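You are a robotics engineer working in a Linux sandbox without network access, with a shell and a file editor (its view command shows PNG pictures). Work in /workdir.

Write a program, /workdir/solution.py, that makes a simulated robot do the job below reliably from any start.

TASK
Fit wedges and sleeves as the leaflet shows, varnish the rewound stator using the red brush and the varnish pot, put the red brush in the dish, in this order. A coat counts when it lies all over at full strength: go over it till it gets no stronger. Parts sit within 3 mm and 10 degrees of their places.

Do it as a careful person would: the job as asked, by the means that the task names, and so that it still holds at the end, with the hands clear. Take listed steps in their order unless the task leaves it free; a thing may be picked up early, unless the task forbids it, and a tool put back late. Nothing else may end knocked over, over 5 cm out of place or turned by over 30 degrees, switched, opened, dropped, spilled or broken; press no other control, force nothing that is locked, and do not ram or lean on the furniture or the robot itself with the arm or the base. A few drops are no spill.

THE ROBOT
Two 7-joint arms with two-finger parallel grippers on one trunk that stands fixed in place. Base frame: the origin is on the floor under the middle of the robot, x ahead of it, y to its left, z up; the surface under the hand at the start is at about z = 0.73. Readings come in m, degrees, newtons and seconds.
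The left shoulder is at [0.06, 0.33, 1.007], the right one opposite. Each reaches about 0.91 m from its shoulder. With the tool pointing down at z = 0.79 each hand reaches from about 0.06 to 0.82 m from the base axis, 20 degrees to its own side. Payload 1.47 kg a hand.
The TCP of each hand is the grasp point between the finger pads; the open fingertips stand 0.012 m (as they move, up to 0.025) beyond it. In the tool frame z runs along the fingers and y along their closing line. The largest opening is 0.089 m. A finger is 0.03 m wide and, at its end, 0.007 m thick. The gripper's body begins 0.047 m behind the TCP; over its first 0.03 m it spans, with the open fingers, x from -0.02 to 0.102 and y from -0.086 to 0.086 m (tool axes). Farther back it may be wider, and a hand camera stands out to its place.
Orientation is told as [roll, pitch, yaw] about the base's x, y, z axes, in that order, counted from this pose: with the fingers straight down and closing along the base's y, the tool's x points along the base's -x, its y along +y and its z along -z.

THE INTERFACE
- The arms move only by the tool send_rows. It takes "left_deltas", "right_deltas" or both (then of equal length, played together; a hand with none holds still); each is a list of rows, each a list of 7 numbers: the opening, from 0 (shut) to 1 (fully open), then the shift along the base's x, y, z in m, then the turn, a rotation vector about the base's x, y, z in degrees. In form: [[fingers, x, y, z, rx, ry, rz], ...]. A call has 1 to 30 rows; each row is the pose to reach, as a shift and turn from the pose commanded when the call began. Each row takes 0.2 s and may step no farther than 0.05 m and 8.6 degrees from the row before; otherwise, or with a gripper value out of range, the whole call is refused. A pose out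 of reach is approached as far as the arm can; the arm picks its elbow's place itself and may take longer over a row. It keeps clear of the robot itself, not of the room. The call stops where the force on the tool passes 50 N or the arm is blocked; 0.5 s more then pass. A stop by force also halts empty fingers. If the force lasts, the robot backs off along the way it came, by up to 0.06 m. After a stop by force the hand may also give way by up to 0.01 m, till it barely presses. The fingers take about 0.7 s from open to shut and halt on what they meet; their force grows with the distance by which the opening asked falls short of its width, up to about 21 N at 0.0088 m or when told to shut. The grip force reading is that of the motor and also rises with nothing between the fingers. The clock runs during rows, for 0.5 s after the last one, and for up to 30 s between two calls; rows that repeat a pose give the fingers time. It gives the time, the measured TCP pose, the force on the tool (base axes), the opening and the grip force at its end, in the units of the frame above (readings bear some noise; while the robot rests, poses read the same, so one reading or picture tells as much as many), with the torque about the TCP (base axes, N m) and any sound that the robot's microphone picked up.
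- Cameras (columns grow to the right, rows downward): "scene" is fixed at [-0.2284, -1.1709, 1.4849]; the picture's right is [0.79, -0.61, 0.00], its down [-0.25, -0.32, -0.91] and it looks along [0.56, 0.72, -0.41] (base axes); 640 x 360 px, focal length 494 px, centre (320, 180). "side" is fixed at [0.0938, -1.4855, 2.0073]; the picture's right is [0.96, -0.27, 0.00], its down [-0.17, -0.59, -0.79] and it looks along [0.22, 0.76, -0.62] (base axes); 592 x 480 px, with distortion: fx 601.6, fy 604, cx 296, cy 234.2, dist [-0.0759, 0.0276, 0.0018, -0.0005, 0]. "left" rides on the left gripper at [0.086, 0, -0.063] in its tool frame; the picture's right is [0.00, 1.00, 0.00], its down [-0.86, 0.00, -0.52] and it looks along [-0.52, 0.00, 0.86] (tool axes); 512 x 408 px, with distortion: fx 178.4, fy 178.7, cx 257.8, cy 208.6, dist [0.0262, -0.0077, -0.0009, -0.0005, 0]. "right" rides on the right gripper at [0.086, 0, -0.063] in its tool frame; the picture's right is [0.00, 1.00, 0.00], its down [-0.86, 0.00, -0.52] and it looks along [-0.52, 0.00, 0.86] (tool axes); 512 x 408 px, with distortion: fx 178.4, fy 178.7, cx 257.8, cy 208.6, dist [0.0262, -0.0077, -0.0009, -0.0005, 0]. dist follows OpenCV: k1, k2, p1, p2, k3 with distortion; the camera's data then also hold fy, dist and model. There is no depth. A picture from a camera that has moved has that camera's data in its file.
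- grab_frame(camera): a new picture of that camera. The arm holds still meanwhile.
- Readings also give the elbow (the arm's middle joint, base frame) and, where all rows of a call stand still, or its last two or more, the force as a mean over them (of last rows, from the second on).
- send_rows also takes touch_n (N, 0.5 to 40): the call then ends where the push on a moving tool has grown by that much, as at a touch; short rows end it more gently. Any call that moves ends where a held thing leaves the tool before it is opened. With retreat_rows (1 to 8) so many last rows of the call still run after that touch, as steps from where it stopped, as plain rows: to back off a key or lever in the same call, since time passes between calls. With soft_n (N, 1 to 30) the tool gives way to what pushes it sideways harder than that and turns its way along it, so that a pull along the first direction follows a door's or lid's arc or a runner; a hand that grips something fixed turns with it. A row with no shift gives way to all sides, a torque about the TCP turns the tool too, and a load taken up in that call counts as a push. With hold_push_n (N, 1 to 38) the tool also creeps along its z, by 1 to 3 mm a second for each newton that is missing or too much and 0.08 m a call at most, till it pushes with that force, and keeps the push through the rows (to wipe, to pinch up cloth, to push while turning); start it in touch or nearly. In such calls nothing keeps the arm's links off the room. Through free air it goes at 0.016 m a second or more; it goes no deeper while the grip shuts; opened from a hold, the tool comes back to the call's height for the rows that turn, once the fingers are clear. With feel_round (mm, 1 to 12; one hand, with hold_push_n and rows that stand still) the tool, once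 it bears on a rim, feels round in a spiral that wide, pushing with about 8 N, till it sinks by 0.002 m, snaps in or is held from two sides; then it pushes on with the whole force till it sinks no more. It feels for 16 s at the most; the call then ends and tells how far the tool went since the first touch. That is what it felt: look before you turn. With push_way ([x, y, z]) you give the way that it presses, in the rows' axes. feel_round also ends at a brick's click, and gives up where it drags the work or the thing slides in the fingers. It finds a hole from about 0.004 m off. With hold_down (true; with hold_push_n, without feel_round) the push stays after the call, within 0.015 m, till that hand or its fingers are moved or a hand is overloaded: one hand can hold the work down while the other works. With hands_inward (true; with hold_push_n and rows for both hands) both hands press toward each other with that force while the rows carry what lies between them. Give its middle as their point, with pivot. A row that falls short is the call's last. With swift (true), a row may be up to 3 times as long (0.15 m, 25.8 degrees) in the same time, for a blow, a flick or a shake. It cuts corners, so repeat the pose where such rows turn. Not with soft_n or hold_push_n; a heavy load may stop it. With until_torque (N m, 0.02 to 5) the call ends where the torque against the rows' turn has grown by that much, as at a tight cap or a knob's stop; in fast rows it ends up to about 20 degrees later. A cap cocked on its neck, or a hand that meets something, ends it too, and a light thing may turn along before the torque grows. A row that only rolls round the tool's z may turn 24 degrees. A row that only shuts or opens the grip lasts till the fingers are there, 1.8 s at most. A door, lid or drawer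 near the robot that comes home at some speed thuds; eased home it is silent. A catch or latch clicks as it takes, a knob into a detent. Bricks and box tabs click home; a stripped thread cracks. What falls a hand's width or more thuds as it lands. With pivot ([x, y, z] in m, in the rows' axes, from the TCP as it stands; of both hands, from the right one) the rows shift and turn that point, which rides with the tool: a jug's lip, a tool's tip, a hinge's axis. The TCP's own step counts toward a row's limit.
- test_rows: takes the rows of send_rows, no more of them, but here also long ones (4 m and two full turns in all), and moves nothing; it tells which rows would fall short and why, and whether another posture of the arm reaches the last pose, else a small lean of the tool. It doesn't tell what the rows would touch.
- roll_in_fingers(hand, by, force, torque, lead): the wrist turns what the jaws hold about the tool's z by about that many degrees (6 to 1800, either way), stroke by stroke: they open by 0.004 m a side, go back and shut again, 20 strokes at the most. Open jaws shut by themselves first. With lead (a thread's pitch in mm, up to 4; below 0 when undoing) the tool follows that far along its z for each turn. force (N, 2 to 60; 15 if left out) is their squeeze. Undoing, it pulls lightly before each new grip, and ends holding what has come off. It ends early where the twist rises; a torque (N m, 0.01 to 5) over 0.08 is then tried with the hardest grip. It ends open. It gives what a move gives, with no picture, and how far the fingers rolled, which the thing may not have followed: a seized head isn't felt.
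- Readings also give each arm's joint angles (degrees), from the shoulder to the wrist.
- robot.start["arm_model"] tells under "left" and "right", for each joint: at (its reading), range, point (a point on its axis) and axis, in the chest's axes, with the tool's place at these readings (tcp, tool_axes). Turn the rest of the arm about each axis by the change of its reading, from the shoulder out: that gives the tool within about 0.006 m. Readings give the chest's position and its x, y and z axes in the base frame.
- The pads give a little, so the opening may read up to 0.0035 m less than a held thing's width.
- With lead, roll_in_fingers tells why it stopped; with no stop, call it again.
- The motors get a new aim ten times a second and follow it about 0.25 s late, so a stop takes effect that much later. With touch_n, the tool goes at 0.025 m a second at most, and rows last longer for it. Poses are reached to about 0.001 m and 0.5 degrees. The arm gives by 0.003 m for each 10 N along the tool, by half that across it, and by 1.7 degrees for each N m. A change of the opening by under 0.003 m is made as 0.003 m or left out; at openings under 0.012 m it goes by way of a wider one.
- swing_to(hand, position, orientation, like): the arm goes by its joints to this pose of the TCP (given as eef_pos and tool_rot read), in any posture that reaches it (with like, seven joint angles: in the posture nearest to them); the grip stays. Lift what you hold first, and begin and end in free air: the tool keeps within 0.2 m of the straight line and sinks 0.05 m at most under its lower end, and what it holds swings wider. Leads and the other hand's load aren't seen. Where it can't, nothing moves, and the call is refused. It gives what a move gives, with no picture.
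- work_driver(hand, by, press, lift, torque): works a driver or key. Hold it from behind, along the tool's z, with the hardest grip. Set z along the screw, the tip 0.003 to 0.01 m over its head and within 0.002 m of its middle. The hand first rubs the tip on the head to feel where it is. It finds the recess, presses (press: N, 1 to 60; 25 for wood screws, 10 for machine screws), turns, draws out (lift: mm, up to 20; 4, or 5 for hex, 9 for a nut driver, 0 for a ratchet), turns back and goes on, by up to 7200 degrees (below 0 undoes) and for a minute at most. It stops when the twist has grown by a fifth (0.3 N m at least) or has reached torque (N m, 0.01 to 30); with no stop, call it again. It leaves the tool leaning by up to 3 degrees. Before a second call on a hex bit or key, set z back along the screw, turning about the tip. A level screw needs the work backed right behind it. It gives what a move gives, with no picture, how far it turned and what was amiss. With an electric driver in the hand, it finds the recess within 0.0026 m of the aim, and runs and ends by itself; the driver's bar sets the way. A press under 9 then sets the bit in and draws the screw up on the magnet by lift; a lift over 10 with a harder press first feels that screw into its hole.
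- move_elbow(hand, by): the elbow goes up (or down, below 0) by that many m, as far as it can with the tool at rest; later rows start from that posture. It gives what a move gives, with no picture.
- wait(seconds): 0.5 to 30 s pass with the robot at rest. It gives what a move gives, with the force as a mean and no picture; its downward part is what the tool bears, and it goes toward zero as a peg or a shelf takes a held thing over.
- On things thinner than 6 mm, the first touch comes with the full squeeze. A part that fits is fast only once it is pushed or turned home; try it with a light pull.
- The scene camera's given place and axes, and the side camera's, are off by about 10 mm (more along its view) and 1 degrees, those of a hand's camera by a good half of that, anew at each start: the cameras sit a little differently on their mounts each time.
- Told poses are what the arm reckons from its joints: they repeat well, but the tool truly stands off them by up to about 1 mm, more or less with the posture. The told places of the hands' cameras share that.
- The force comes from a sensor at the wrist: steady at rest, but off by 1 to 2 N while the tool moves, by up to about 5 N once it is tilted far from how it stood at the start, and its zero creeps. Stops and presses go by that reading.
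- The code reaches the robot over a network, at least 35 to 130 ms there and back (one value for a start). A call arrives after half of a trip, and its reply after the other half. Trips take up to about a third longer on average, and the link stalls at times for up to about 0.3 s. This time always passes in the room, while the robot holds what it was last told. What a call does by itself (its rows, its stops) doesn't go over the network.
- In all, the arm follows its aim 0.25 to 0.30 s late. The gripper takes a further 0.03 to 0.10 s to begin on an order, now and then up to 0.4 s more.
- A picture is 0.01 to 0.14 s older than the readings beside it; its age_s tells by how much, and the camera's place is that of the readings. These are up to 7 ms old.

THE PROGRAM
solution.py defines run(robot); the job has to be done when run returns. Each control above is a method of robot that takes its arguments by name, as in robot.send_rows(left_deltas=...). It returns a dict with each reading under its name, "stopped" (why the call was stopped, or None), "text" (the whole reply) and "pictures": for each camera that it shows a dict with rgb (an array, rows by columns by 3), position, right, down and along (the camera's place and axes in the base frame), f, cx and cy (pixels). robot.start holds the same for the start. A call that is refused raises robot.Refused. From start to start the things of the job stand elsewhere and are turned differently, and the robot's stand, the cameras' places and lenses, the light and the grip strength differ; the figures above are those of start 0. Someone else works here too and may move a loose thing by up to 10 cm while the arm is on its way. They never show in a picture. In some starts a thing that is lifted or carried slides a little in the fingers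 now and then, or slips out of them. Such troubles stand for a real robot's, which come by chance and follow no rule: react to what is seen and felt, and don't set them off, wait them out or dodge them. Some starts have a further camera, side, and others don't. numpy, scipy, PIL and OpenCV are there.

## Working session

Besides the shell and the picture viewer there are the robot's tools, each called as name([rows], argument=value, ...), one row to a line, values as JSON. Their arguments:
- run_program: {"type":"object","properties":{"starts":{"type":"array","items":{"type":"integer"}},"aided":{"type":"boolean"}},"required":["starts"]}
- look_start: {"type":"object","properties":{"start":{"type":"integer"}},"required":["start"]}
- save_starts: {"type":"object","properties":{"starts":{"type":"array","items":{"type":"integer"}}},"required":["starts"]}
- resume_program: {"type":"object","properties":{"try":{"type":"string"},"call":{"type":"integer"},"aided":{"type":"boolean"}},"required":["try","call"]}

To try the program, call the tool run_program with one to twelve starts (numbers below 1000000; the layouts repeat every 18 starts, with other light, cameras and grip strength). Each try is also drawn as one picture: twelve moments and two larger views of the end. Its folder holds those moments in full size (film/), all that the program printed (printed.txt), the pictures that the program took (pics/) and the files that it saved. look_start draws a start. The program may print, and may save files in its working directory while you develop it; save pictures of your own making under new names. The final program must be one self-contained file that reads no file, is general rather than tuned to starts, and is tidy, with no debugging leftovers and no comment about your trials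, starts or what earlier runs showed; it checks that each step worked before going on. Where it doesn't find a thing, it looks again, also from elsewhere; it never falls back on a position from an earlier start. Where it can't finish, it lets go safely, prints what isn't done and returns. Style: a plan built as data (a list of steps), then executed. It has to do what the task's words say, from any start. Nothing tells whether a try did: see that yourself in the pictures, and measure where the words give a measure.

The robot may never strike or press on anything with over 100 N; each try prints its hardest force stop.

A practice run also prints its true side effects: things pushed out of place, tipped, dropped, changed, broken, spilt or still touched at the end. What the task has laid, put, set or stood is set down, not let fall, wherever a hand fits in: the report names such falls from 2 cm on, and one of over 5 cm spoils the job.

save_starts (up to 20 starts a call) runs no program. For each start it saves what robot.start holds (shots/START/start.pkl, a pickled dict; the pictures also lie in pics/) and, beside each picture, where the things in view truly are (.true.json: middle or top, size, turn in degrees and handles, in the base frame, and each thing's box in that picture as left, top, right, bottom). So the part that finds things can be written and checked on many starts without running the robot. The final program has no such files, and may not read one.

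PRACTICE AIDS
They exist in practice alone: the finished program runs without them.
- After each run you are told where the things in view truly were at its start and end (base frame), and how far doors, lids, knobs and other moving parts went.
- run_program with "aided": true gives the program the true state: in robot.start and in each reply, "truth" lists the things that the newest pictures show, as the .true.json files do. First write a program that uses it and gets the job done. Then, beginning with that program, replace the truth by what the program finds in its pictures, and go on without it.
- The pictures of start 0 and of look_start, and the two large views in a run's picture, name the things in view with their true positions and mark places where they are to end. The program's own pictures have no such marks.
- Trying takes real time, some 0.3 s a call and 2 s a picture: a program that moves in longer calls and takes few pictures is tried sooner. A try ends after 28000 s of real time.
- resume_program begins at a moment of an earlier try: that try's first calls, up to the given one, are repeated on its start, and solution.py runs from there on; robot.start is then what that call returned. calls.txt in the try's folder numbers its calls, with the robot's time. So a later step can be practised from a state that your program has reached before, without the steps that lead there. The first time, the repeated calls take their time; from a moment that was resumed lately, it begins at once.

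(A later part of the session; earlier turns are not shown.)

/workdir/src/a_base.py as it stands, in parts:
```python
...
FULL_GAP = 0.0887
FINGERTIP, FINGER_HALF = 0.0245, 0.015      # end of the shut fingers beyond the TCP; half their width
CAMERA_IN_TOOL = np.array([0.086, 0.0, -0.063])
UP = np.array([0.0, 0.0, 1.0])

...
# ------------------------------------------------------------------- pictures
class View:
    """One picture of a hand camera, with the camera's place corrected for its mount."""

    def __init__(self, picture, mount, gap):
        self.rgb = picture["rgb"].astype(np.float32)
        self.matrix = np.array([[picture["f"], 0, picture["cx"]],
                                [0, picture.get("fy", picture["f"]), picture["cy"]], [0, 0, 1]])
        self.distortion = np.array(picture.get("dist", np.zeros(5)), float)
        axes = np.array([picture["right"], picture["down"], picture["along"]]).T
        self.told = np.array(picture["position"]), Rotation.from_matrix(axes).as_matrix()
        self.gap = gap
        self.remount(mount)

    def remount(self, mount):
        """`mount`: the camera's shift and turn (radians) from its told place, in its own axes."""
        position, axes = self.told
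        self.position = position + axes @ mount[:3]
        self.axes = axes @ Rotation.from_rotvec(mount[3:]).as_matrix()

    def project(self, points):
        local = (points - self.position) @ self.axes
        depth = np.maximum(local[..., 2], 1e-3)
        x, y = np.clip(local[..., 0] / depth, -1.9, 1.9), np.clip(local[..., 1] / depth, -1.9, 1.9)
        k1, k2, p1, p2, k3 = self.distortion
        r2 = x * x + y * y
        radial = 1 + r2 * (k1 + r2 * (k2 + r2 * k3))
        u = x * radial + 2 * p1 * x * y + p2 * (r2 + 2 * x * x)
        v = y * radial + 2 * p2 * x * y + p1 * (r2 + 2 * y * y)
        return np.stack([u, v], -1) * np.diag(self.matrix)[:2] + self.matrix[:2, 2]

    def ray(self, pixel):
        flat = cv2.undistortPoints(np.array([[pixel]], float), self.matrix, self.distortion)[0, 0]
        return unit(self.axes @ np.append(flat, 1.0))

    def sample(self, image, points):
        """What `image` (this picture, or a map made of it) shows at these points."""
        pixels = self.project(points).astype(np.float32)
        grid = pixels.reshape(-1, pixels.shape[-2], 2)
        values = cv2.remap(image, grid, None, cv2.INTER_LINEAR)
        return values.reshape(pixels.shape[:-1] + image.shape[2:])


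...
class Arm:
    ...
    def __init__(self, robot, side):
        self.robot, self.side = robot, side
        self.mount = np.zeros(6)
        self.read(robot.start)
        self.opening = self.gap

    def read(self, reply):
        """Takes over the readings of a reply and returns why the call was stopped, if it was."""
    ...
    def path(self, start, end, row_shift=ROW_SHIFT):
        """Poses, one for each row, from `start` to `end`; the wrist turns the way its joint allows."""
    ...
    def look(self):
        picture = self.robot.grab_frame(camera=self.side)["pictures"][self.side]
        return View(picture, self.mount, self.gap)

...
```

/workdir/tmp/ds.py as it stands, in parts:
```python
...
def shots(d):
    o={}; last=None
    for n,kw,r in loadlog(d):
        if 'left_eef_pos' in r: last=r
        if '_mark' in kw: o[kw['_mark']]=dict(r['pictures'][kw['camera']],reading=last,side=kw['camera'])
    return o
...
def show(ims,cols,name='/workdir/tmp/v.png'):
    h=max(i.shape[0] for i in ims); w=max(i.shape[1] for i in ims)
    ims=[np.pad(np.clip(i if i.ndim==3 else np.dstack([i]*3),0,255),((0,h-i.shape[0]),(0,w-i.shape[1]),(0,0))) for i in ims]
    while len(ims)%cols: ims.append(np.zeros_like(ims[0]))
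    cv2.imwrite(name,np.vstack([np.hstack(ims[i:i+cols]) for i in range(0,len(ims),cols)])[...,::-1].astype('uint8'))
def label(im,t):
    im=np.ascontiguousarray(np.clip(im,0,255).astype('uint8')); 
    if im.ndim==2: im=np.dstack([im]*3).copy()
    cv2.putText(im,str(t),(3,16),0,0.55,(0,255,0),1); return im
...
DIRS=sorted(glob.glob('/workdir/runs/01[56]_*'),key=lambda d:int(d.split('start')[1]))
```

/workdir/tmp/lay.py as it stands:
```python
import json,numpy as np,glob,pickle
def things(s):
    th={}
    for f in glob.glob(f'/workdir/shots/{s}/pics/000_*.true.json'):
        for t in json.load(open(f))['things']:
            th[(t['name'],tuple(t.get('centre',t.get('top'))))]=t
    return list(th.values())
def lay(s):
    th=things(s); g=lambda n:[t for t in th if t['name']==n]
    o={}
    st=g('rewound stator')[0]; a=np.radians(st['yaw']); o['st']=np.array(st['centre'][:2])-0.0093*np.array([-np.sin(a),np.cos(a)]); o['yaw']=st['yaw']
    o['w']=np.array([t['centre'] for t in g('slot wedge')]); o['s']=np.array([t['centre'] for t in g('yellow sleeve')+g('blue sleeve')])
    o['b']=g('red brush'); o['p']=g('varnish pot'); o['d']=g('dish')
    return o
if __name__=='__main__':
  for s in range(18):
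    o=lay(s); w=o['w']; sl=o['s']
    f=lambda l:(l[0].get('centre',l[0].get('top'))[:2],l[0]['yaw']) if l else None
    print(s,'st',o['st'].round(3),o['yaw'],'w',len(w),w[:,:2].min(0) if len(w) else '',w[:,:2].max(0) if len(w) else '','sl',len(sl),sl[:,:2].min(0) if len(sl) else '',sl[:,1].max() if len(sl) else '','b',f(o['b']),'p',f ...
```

View /workdir/tmp/v.png

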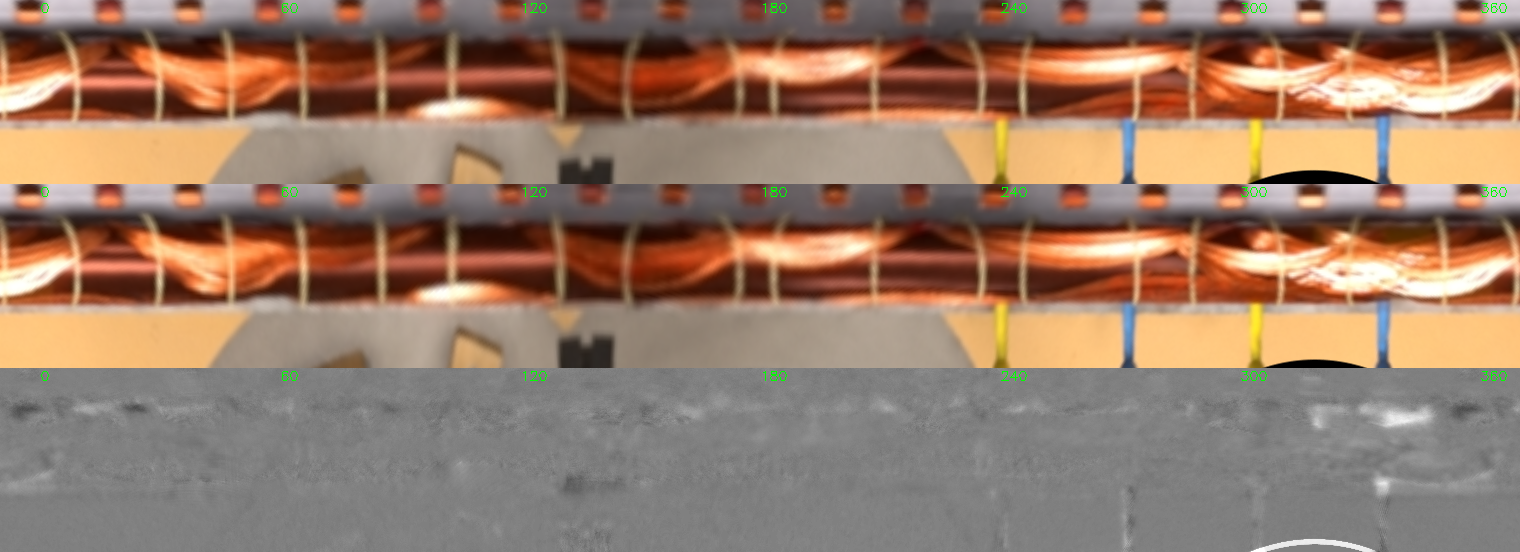

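```bash
cd /workdir
cd src; python - <<'E'
s=open('a_base.py').read()
old=s[s.index("class View:"):s.index("    def remount(self, mount):")]
new='''class View:
    """One picture of a hand camera. Colours are scaled so that the table reads about (1, 1, 1)."""

    def __init__(self, picture, mount, gap, table_colour):
        self.rgb = (picture["rgb"] / table_colour).astype(np.float32)
        self.matrix = np.array([[picture["f"], 0, picture["cx"]],
                                [0, picture.get("fy", picture["f"]), picture["cy"]], [0, 0, 1]])
        self.distortion = np.array(picture.get("dist", np.zeros(5)), float)
        axes = np.array([picture["right"], picture["down"], picture["along"]]).T
        self.told = np.array(picture["position"]), Rotation.from_matrix(axes).as_matrix()
        self.gap = gap
        self.remount(mount)
        self.clear = self.clear_of_gripper()

    def clear_of_gripper(self):
        """1 where the picture shows the room, 0 where it may show the gripper."""
        clear = np.ones(self.rgb.shape[:2], np.float32)
        position, axes = self.told
        half, end = self.gap / 2, FINGERTIP - 0.0125 * (self.gap / FULL_GAP) ** 2
        for side in (-1, 1):
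            inner = side * (half - 0.002) if self.gap > 0.012 else 0.0
            outlines = [[(inner, end + 0.002), (side * (half + 0.010), end + 0.002),
                         (side * (half + 0.017), 0.012), (side * (half + 0.017), -0.02), (inner, -0.02)],
                        [(inner, -0.008), (side * (half + 0.02), -0.008), (side * (half / 1.5 + 0.062), -0.036),
                         (side * (half / 1.5 + 0.062), -0.05), (0.0, -0.05)],
                        [(0.0, -0.04), (side * 0.1, -0.04), (side * 0.1, -0.06), (0.0, -0.06)]]
            for outline in outlines:
                corners = np.array([(x, y, z) for x in (-0.017, 0.018) for y, z in outline])
                pixels = self.project(position + (corners - CAMERA_IN_TOOL) @ CAMERA_AXES_IN_TOOL @ axes.T)
                cv2.fillConvexPoly(clear, cv2.convexHull(np.round(pixels).astype(np.int32)), 0)
        return cv2.erode(clear, np.ones((7, 7)), borderValue=0)

'''
s=s.replace(old,new)
s=s.replace("UP = np.array","CAMERA_AXES_IN_TOOL = np.array([[0.0, 1.0, 0.0], [-0.856, 0.0, -0.517], [-0.517, 0.0, 0.856]]).T\nUP = np.array")
s=s.replace("        self.mount = np.zeros(6)\n","        self.mount, self.table_colour = np.zeros(6), np.ones(3)\n")
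s=s.replace("return View(picture, self.mount, self.gap)","return View(picture, self.mount, self.gap, self.table_colour)")
open('a_base.py','w').write(s)
E
cd ../tmp; cat > c1.py <<'E'
import sys; sys.path.insert(0,'../src')
from ds import *
from a_base import *
from lay import lay
ims=[]
for d in DIRS:
    s=shots(d); n=int(d.split('start')[1]); o=lay(n); out=[]
    for k in ['ls0','ls1','lc1','lr0','rs0','rs1','rs2']:
        if k not in s: continue
        V=View(s[k],np.zeros(6),0,np.ones(3))
        X,Y=np.meshgrid(np.arange(.42,.8,.005),np.arange(-.5,.45,.005)); G=np.stack([X,Y,X*0+.73],-1)
        c=V.sample(V.rgb,G)[V.sample(V.clear,G)>.99]; out.append(np.median(c,0).round().astype(int))
    print(n,*out)
    V=View(s['ls1'],np.zeros(6),0,out[1])
    ims.append(label(V.sample(V.rgb*(0.5+0.5*V.clear[...,None]),np.stack(list(np.meshgrid(np.arange(.95,.25,-.002),np.arange(.45,-.35,-.002),indexing='ij'))+[np.full((350,400),.82)],-1))*130,n))
show(ims,5)
E
python c1.py
```

```text
0 [183 163 141] [197 177 143] [185 165 135] [209 188 155] [166 151 125] [152 138 112] [158 142 114]
1 [153 140 123] [175 159 129] [159 141 113] [154 140 113] [140 133 115] [137 129 105] [127 118  94]
2 [190 171 149] [172 158 135] [186 165 131] [176 154 120] [180 170 152] [187 177 157] [173 163 144]
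3 [180 164 137] [174 160 136] [166 147 118] [141 121  93] [156 148 128] [157 149 127] [150 143 117]
5 [156 147 131] [167 153 128] [150 139 119] [131 116 100] [166 158 125] [159 148 114] [155 143 116]
6 [178 159 135] [179 159 129] [166 145 115] [168 150 120] [176 160 123] [167 151 117] [185 165 127]
7 [191 164 138] [194 167 135] [175 144 113] [167 142 109] [184 176 159] [151 145 128] [155 148 127]
8 [192 174 146] [206 186 142] [188 159 116] [197 174 134] [184 162 122] [171 151 108] [169 149 108]
9 [168 155 127] [168 154 114] [157 142 106] [150 131 104] [180 166 135] [162 149 122] [170 155 128]
11 [175 165 156] [150 139 120] [165 154 134] [145 133 125] [199 187 156] [187 175 148] [170 158 136]
12 [188 175 148] [172 161 123] [201 186 148] [221 205 168] [190 173 138] [176 158 121] [177 156 121]
13 [153 141 124] [147 139 119] [160 148 124] [160 149 123] [154 147 135] [160 152 138] [153 145 131]
16 [185 169 141] [178 164 128] [178 163 126] [179 163 128] [156 140 109] [169 152 123]
17 [172 169 148] [176 171 141] [188 181 153] [142 132 113] [216 206 168] [187 177 140] [181 169 137]
```

View /workdir/tmp/v.png

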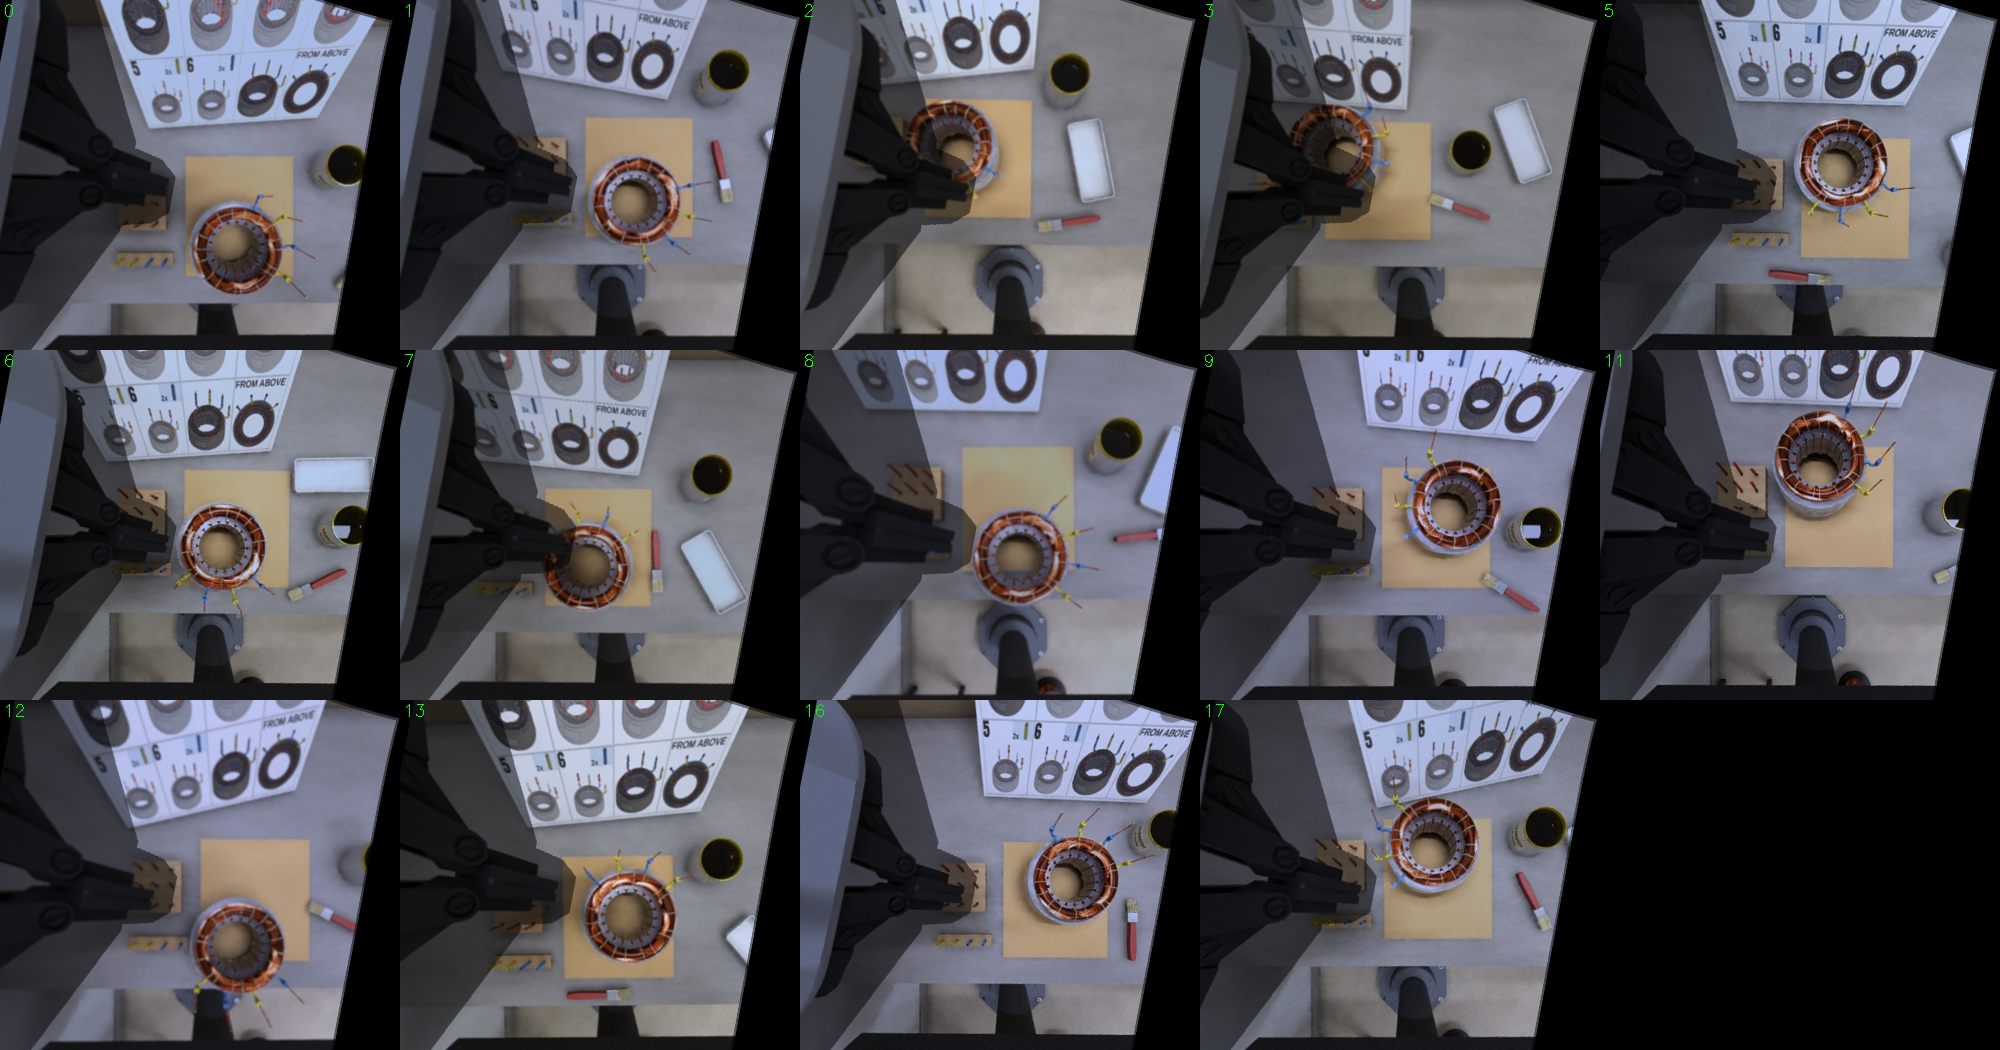

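```bash
cd /workdir/tmp; cat > c2.py <<'E'
import sys; sys.path.insert(0,'../src')
from ds import *
from a_base import *
from lay import lay
def mode(c):
    c=c[(c.min(1)>40)&(c.max(1)<250)]
    h=np.log(c[:,[0,2]]/c[:,1:2]); H,a,b=np.histogram2d(h[:,0],h[:,1],80,[[-.4,.4],[-.5,.3]])
    i,j=np.unravel_index(cv2.GaussianBlur(H,(0,0),1.5).argmax(),H.shape)
    return np.median(c[np.linalg.norm(h-[a[i]+.005,b[j]+.005],axis=1)<.03],0)
for d in DIRS:
    s=shots(d); n=int(d.split('start')[1]); o=lay(n); out=[]
    for k in ['ls0','ls1','lc1','ls2','lr1','rs0','rs2','rd']:
        if k not in s: continue
        V=View(s[k],np.zeros(6),0,np.ones(3))
        X,Y=np.meshgrid(np.arange(.42,.8,.005),np.arange(-.55,.5,.005)); G=np.stack([X,Y,X*0+.73],-1)
        c=V.sample(V.rgb,G)[V.sample(V.clear,G)>.99]; m=mode(c); out.append(f'{m[1]:.0f}:{m[0]/m[1]:.2f},{m[2]/m[1]:.2f}')
    print(n,*out)
E
python c2.py
```

```text
0 162:1.09,0.91 180:1.09,0.92 164:1.09,0.91 148:1.09,0.90 154:1.09,0.90 149:1.09,0.89 141:1.10,0.88 134:1.10,0.87
1 139:1.08,0.91 162:1.08,0.92 147:1.08,0.91 142:1.08,0.91 125:1.08,0.91 133:1.04,0.92 121:1.04,0.92 110:1.05,0.92
2 172:1.09,0.90 156:1.09,0.90 169:1.09,0.90 159:1.09,0.90 160:1.09,0.91 169:1.05,0.92 162:1.06,0.92
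3 163:1.08,0.89 160:1.08,0.89 146:1.08,0.89 163:1.08,0.89 156:1.08,0.89 147:1.05,0.89 142:1.05,0.89
5 146:1.04,0.94 153:1.04,0.95 141:1.04,0.95 130:1.04,0.94 137:1.04,0.94 157:1.04,0.92 146:1.05,0.92 153:1.05,0.92
6 158:1.10,0.88 157:1.10,0.88 147:1.10,0.88 154:1.10,0.87 153:1.10,0.87 160:1.09,0.87 168:1.09,0.87 158:1.09,0.87
7 164:1.15,0.86 167:1.15,0.86 147:1.15,0.86 156:1.15,0.86 147:1.15,0.86 176:1.04,0.92 149:1.04,0.92
8 174:1.09,0.88 188:1.09,0.88 171:1.09,0.88 153:1.09,0.88 153:1.09,0.87 164:1.12,0.88 152:1.12,0.87 143:1.12,0.87
9 156:1.07,0.88 158:1.06,0.88 148:1.07,0.88 136:1.07,0.88 148:1.07,0.88 170:1.07,0.91 162:1.07,0.91 159:1.07,0.91
11 164:1.05,1.00 141:1.05,1.00 155:1.05,1.00 135:1.05,1.00 145:1.05,1.00 187:1.06,0.97 159:1.06,0.96 165:1.06,0.97
12 173:1.05,0.89 160:1.05,0.90 185:1.05,0.90 163:1.05,0.89 159:1.05,0.89 172:1.09,0.89 156:1.09,0.89 160:1.09,0.89
13 142:1.05,0.90 143:1.04,0.91 154:1.05,0.91 140:1.05,0.90 155:1.05,0.90 150:1.04,0.93 150:1.04,0.93
16 171:1.07,0.90 168:1.07,0.90 168:1.07,0.90 168:1.07,0.89 160:1.07,0.89
17 168:1.01,0.93 175:1.01,0.93 186:1.01,0.93 182:1.00,0.93 169:1.01,0.93 207:1.04,0.90 175:1.04,0.91 187:1.04,0.90
```

```bash
cd /workdir; ls; ls src tmp runs; cat src/a_base.py
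```

```text
pics
runs
shots
solution.py
src
start0
tmp
runs:
002_start0
003_start0
004_start0
005_start0
006_start0
007_start0
008_start0
009_start0
010_start0
011_start0
012_start0
013_start0
014_start0
015_start1
015_start11
016_start0
016_start12
016_start13
016_start16
016_start17
016_start2
016_start3
016_start5
016_start6
016_start7
016_start8
016_start9
017_start0
018_start0
019_start0

src:
a_base.py
dev.py
x_collect.py
x_paint.py
x_torque.py

tmp:
a0.png
a1.png
a10.png
a2.png
a3.png
a4.png
a5.png
a6.png
a7.png
a8.png
a9.png
ba0.py
base.py
c1.py
c2.py
cam.py
ds.py
he0.npy
k1.py
k2.py
k3.py
lay.py
m1.py
m2.py
m3.py
ov0.png
ov1.png
overview.py
pv.py
v.png
v2.png
"""Wedge, sleeve and varnish a rewound stator.

The left hand fits the wedges and sleeves, the right hand works the brush.
All things are found in the pictures of the two hand cameras.
Lengths are in metres and angles in degrees, in the robot's base frame.
"""
from collections import namedtuple

import cv2
import numpy as np
from scipy.optimize import least_squares
from scipy.spatial.transform import Rotation

# ------------------------------------------------------------------ the robot
SHOULDER = {"left": np.array([0.06, 0.33, 1.007]), "right": np.array([0.06, -0.33, 1.007])}
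WRIST_BEHIND, WRIST_ASIDE = 0.247, 0.076    # the wrist's centre, from the TCP
UPPER_ARM, FOREARM, FOREARM_KINK = 0.2977, 0.3512, 12.75
STRETCH_RANGE = (0.24, 0.632)               # usable distance from shoulder to wrist
FULL_GAP = 0.0887
FINGERTIP, FINGER_HALF = 0.0245, 0.015      # end of the shut fingers beyond the TCP; half their width
CAMERA_IN_TOOL = np.array([0.086, 0.0, -0.063])
CAMERA_AXES_IN_TOOL = np.array([[0.0, 1.0, 0.0], [-0.856, 0.0, -0.517], [-0.517, 0.0, 0.856]]).T
UP = np.array([0.0, 0.0, 1.0])


class Trouble(Exception):
    """A step did not go as planned."""


# ------------------------------------------------------------------- geometry
def wrap(angle):
    return (angle + 180.0) % 360.0 - 180.0


def unit(vector):
    return vector / np.linalg.norm(vector, axis=-1, keepdims=True)


def toward(azimuth):
    """Level unit vector(s) in that direction."""
    a = np.radians(azimuth)
    return np.stack([np.cos(a), np.sin(a), np.zeros_like(a)], -1)


def azimuth_of(vector):
    return np.degrees(np.arctan2(vector[..., 1], vector[..., 0]))


def at_height(point, z):
    return np.array([point[0], point[1], z])


def level_distance(a, b):
    return np.linalg.norm((np.asarray(a) - b)[..., :2], axis=-1)


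def tool_axes(heading, lean):
    """Tool axes (columns) with the camera toward `heading` and the fingers leaning that way."""
    return Rotation.from_euler("ZY", [heading, -lean], degrees=True).as_matrix() * [1, -1, -1]


class Pose(namedtuple("Pose", "position heading lean")):
    """A pose of the TCP in which the fingers close along a level line."""

    @property
    def axes(self):
        return tool_axes(self.heading, self.lean)

    @classmethod
    def putting(cls, in_tool, place, heading, lean):
        """The pose that brings the tool point `in_tool` to `place`."""
        return cls(place - tool_axes(heading, lean) @ in_tool, heading, lean)

    def shifted(self, shift):
        return self._replace(position=self.position + shift)

    def to_base(self, in_tool):
        return self.position + in_tool @ self.axes.T


# Distance from shoulder to wrist, and the angles of the wrist's three joints.
Posture = namedtuple("Posture", "stretch bend swivel twist")


# ------------------------------------------------------------------- pictures
class View:
    """One picture of a hand camera. Colours are scaled so that the table reads about (1, 1, 1)."""

    def __init__(self, picture, mount, gap, table_colour):
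        self.rgb = (picture["rgb"] / table_colour).astype(np.float32)
        self.matrix = np.array([[picture["f"], 0, picture["cx"]],
                                [0, picture.get("fy", picture["f"]), picture["cy"]], [0, 0, 1]])
        self.distortion = np.array(picture.get("dist", np.zeros(5)), float)
        axes = np.array([picture["right"], picture["down"], picture["along"]]).T
        self.told = np.array(picture["position"]), Rotation.from_matrix(axes).as_matrix()
        self.gap = gap
        self.remount(mount)
        self.clear = self.clear_of_gripper()

    def clear_of_gripper(self):
        """1 where the picture shows the room, 0 where it may show the gripper."""
        clear = np.ones(self.rgb.shape[:2], np.float32)
        position, axes = self.told
        half, end = self.gap / 2, FINGERTIP - 0.0125 * (self.gap / FULL_GAP) ** 2
        for side in (-1, 1):
            inner = side * (half - 0.002) if self.gap > 0.012 else 0.0
            outlines = [[(inner, end + 0.002), (side * (half + 0.010), end + 0.002),
                         (side * (half + 0.017), 0.012), (side * (half + 0.017), -0.02), (inner, -0.02)],
                        [(inner, -0.008), (side * (half + 0.02), -0.008), (side * (half / 1.5 + 0.062), -0.036),
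                         (side * (half / 1.5 + 0.062), -0.05), (0.0, -0.05)],
                        [(0.0, -0.04), (side * 0.1, -0.04), (side * 0.1, -0.06), (0.0, -0.06)]]
            for outline in outlines:
                corners = np.array([(x, y, z) for x in (-0.017, 0.018) for y, z in outline])
                pixels = self.project(position + (corners - CAMERA_IN_TOOL) @ CAMERA_AXES_IN_TOOL @ axes.T)
                cv2.fillConvexPoly(clear, cv2.convexHull(np.round(pixels).astype(np.int32)), 0)
        return cv2.erode(clear, np.ones((7, 7)), borderValue=0)

    def remount(self, mount):
        """`mount`: the camera's shift and turn (radians) from its told place, in its own axes."""
        position, axes = self.told
        self.position = position + axes @ mount[:3]
        self.axes = axes @ Rotation.from_rotvec(mount[3:]).as_matrix()

    def project(self, points):
        local = (points - self.position) @ self.axes
        depth = np.maximum(local[..., 2], 1e-3)
        x, y = np.clip(local[..., 0] / depth, -1.9, 1.9), np.clip(local[..., 1] / depth, -1.9, 1.9)
        k1, k2, p1, p2, k3 = self.distortion
        r2 = x * x + y * y
        radial = 1 + r2 * (k1 + r2 * (k2 + r2 * k3))
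        u = x * radial + 2 * p1 * x * y + p2 * (r2 + 2 * x * x)
        v = y * radial + 2 * p2 * x * y + p1 * (r2 + 2 * y * y)
        return np.stack([u, v], -1) * np.diag(self.matrix)[:2] + self.matrix[:2, 2]

    def ray(self, pixel):
        flat = cv2.undistortPoints(np.array([[pixel]], float), self.matrix, self.distortion)[0, 0]
        return unit(self.axes @ np.append(flat, 1.0))

    def sample(self, image, points):
        """What `image` (this picture, or a map made of it) shows at these points."""
        pixels = self.project(points).astype(np.float32)
        grid = pixels.reshape(-1, pixels.shape[-2], 2)
        values = cv2.remap(image, grid, None, cv2.INTER_LINEAR)
        return values.reshape(pixels.shape[:-1] + image.shape[2:])


# --------------------------------------------------------------------- motion
class Arm:
    ROW_SHIFT, ROW_TURN = 0.045, 8.0

    def __init__(self, robot, side):
        self.robot, self.side = robot, side
        self.mount, self.table_colour = np.zeros(6), np.ones(3)
        self.read(robot.start)
        self.opening = self.gap

    def read(self, reply):
        """Takes over the readings of a reply and returns why the call was stopped, if it was."""
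        turn = Rotation.from_euler("xyz", reply[self.side + "_tool_rot"], degrees=True)
        self.position = np.array(reply[self.side + "_eef_pos"])
        self.axes = turn.as_matrix() * [-1, 1, -1]
        self.force = np.array(reply[self.side + "_force"])
        self.gap = reply[self.side + "_finger_gap"]
        return reply["stopped"]

    @property
    def pose(self):
        lean = np.degrees(np.arctan2(self.axes[2, 0], -self.axes[2, 2]))
        return Pose(self.position, azimuth_of(self.axes[:, 1]) + 90.0, lean)

    def outward(self, point):
        return azimuth_of(point - SHOULDER[self.side])

    def posture(self, pose):
        """How the arm stands at this pose with its elbow up."""
        shoulder, axes = SHOULDER[self.side], pose.axes
        along = axes[:, 2]
        behind = pose.position - WRIST_BEHIND * along - shoulder
        forearm = toward(azimuth_of(behind))
        for _ in range(4):
            across = unit(forearm - (forearm @ along) * along + 1e-9)
            wrist = behind - WRIST_ASIDE * across
            stretch = np.linalg.norm(wrist)
            fold = np.arccos(np.clip((stretch ** 2 + FOREARM ** 2 - UPPER_ARM ** 2) / (2 * stretch * FOREARM), -1, 1))
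            slope = np.arcsin(wrist[2] / stretch) - fold - np.radians(FOREARM_KINK)
            forearm = np.cos(slope) * toward(azimuth_of(wrist)) + np.sin(slope) * UP
        bend = np.degrees(np.arccos(np.clip(forearm @ along, -1, 1)))
        under = np.cross(np.cross(UP, forearm), forearm)
        swivel = np.degrees(np.arccos(np.clip(unit(under) @ unit(along - (forearm @ along) * forearm + 1e-9), -1, 1)))
        return Posture(stretch, bend, swivel, np.degrees(np.arctan2(across @ axes[:, 1], across @ axes[:, 0])))

    def slack(self, pose):
        """How far the pose is from the arm's limits: about 1 where it is easy, below 0 where it is out of bounds."""
        stretch, bend, swivel, twist = self.posture(pose)
        return min((STRETCH_RANGE[1] - stretch) / 0.04, (stretch - STRETCH_RANGE[0]) / 0.06,
                   (bend - 22) / 20, (115 - swivel) / 30, (150 - abs(twist)) / 30)

    def within_reach(self, pose):
        """The pose, drawn toward the shoulder as far as needed."""
        while (self.posture(pose).stretch > STRETCH_RANGE[1]
               and level_distance(pose.position, SHOULDER[self.side]) > 0.3):
            pose = pose.shifted(-0.004 * toward(self.outward(pose.position)))
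        return pose

    def path(self, start, end, row_shift=ROW_SHIFT):
        """Poses, one for each row, from `start` to `end`; the wrist turns the way its joint allows."""
        turn = wrap(end.heading - start.heading)
        turn += 360.0 * np.round((self.posture(end).twist - self.posture(start).twist - turn) / 360.0)
        tilt, shift = end.lean - start.lean, end.position - start.position
        count = int(max(np.linalg.norm(shift) / row_shift, np.hypot(turn, tilt) / self.ROW_TURN)) + 1
        return [Pose(start.position + t * shift, start.heading + t * turn, start.lean + t * tilt)
                for t in np.arange(1, count + 1) / count]

    def rows(self, poses):
        opening = float(np.clip(self.opening / FULL_GAP, 0, 1))
        return [[opening, *(pose.position - self.position).tolist(),
                 *Rotation.from_matrix(pose.axes @ self.axes.T).as_rotvec(degrees=True).tolist()]
                for pose in poses]

    def send(self, rows, **options):
        return self.read(self.robot.send_rows(**{self.side + "_deltas": rows}, **options))

    def move(self, *waypoints, row_shift=ROW_SHIFT):
        """Goes through the waypoints in free air."""
        waypoints = list(waypoints)
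        for _ in range(4 * len(waypoints) + 4):
            legs = [self.path(a, b, row_shift) for a, b in zip([self.pose] + waypoints, waypoints)]
            poses = sum(legs, []) + waypoints[-1:]
            count = min(30, sum(np.cumprod([abs(row[6]) < 160 for row in self.rows(poses)])))
            stopped = self.send(self.rows(poses[:count]))
            if stopped:
                raise Trouble(stopped)
            if count == len(poses):
                return
            passed = np.searchsorted(np.cumsum([len(leg) for leg in legs]), count, "right")
            waypoints = waypoints[min(passed, len(waypoints) - 1):]
        raise Trouble(f"the {self.side} arm does not get to its pose")

    def look(self):
        picture = self.robot.grab_frame(camera=self.side)["pictures"][self.side]
        return View(picture, self.mount, self.gap, self.table_colour)

    def pose_to_see(self, target, height, twist, lean, slant=12.0):
        """A pose with the camera at `height` and `target` in the part of the picture that the fingers leave free."""
        heading = self.outward(target) + twist
        camera = at_height(target, height) + (height - target[2]) * np.tan(np.radians(slant - lean)) * toward(heading)
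        return self.within_reach(Pose.putting(CAMERA_IN_TOOL, camera, heading, lean))
```

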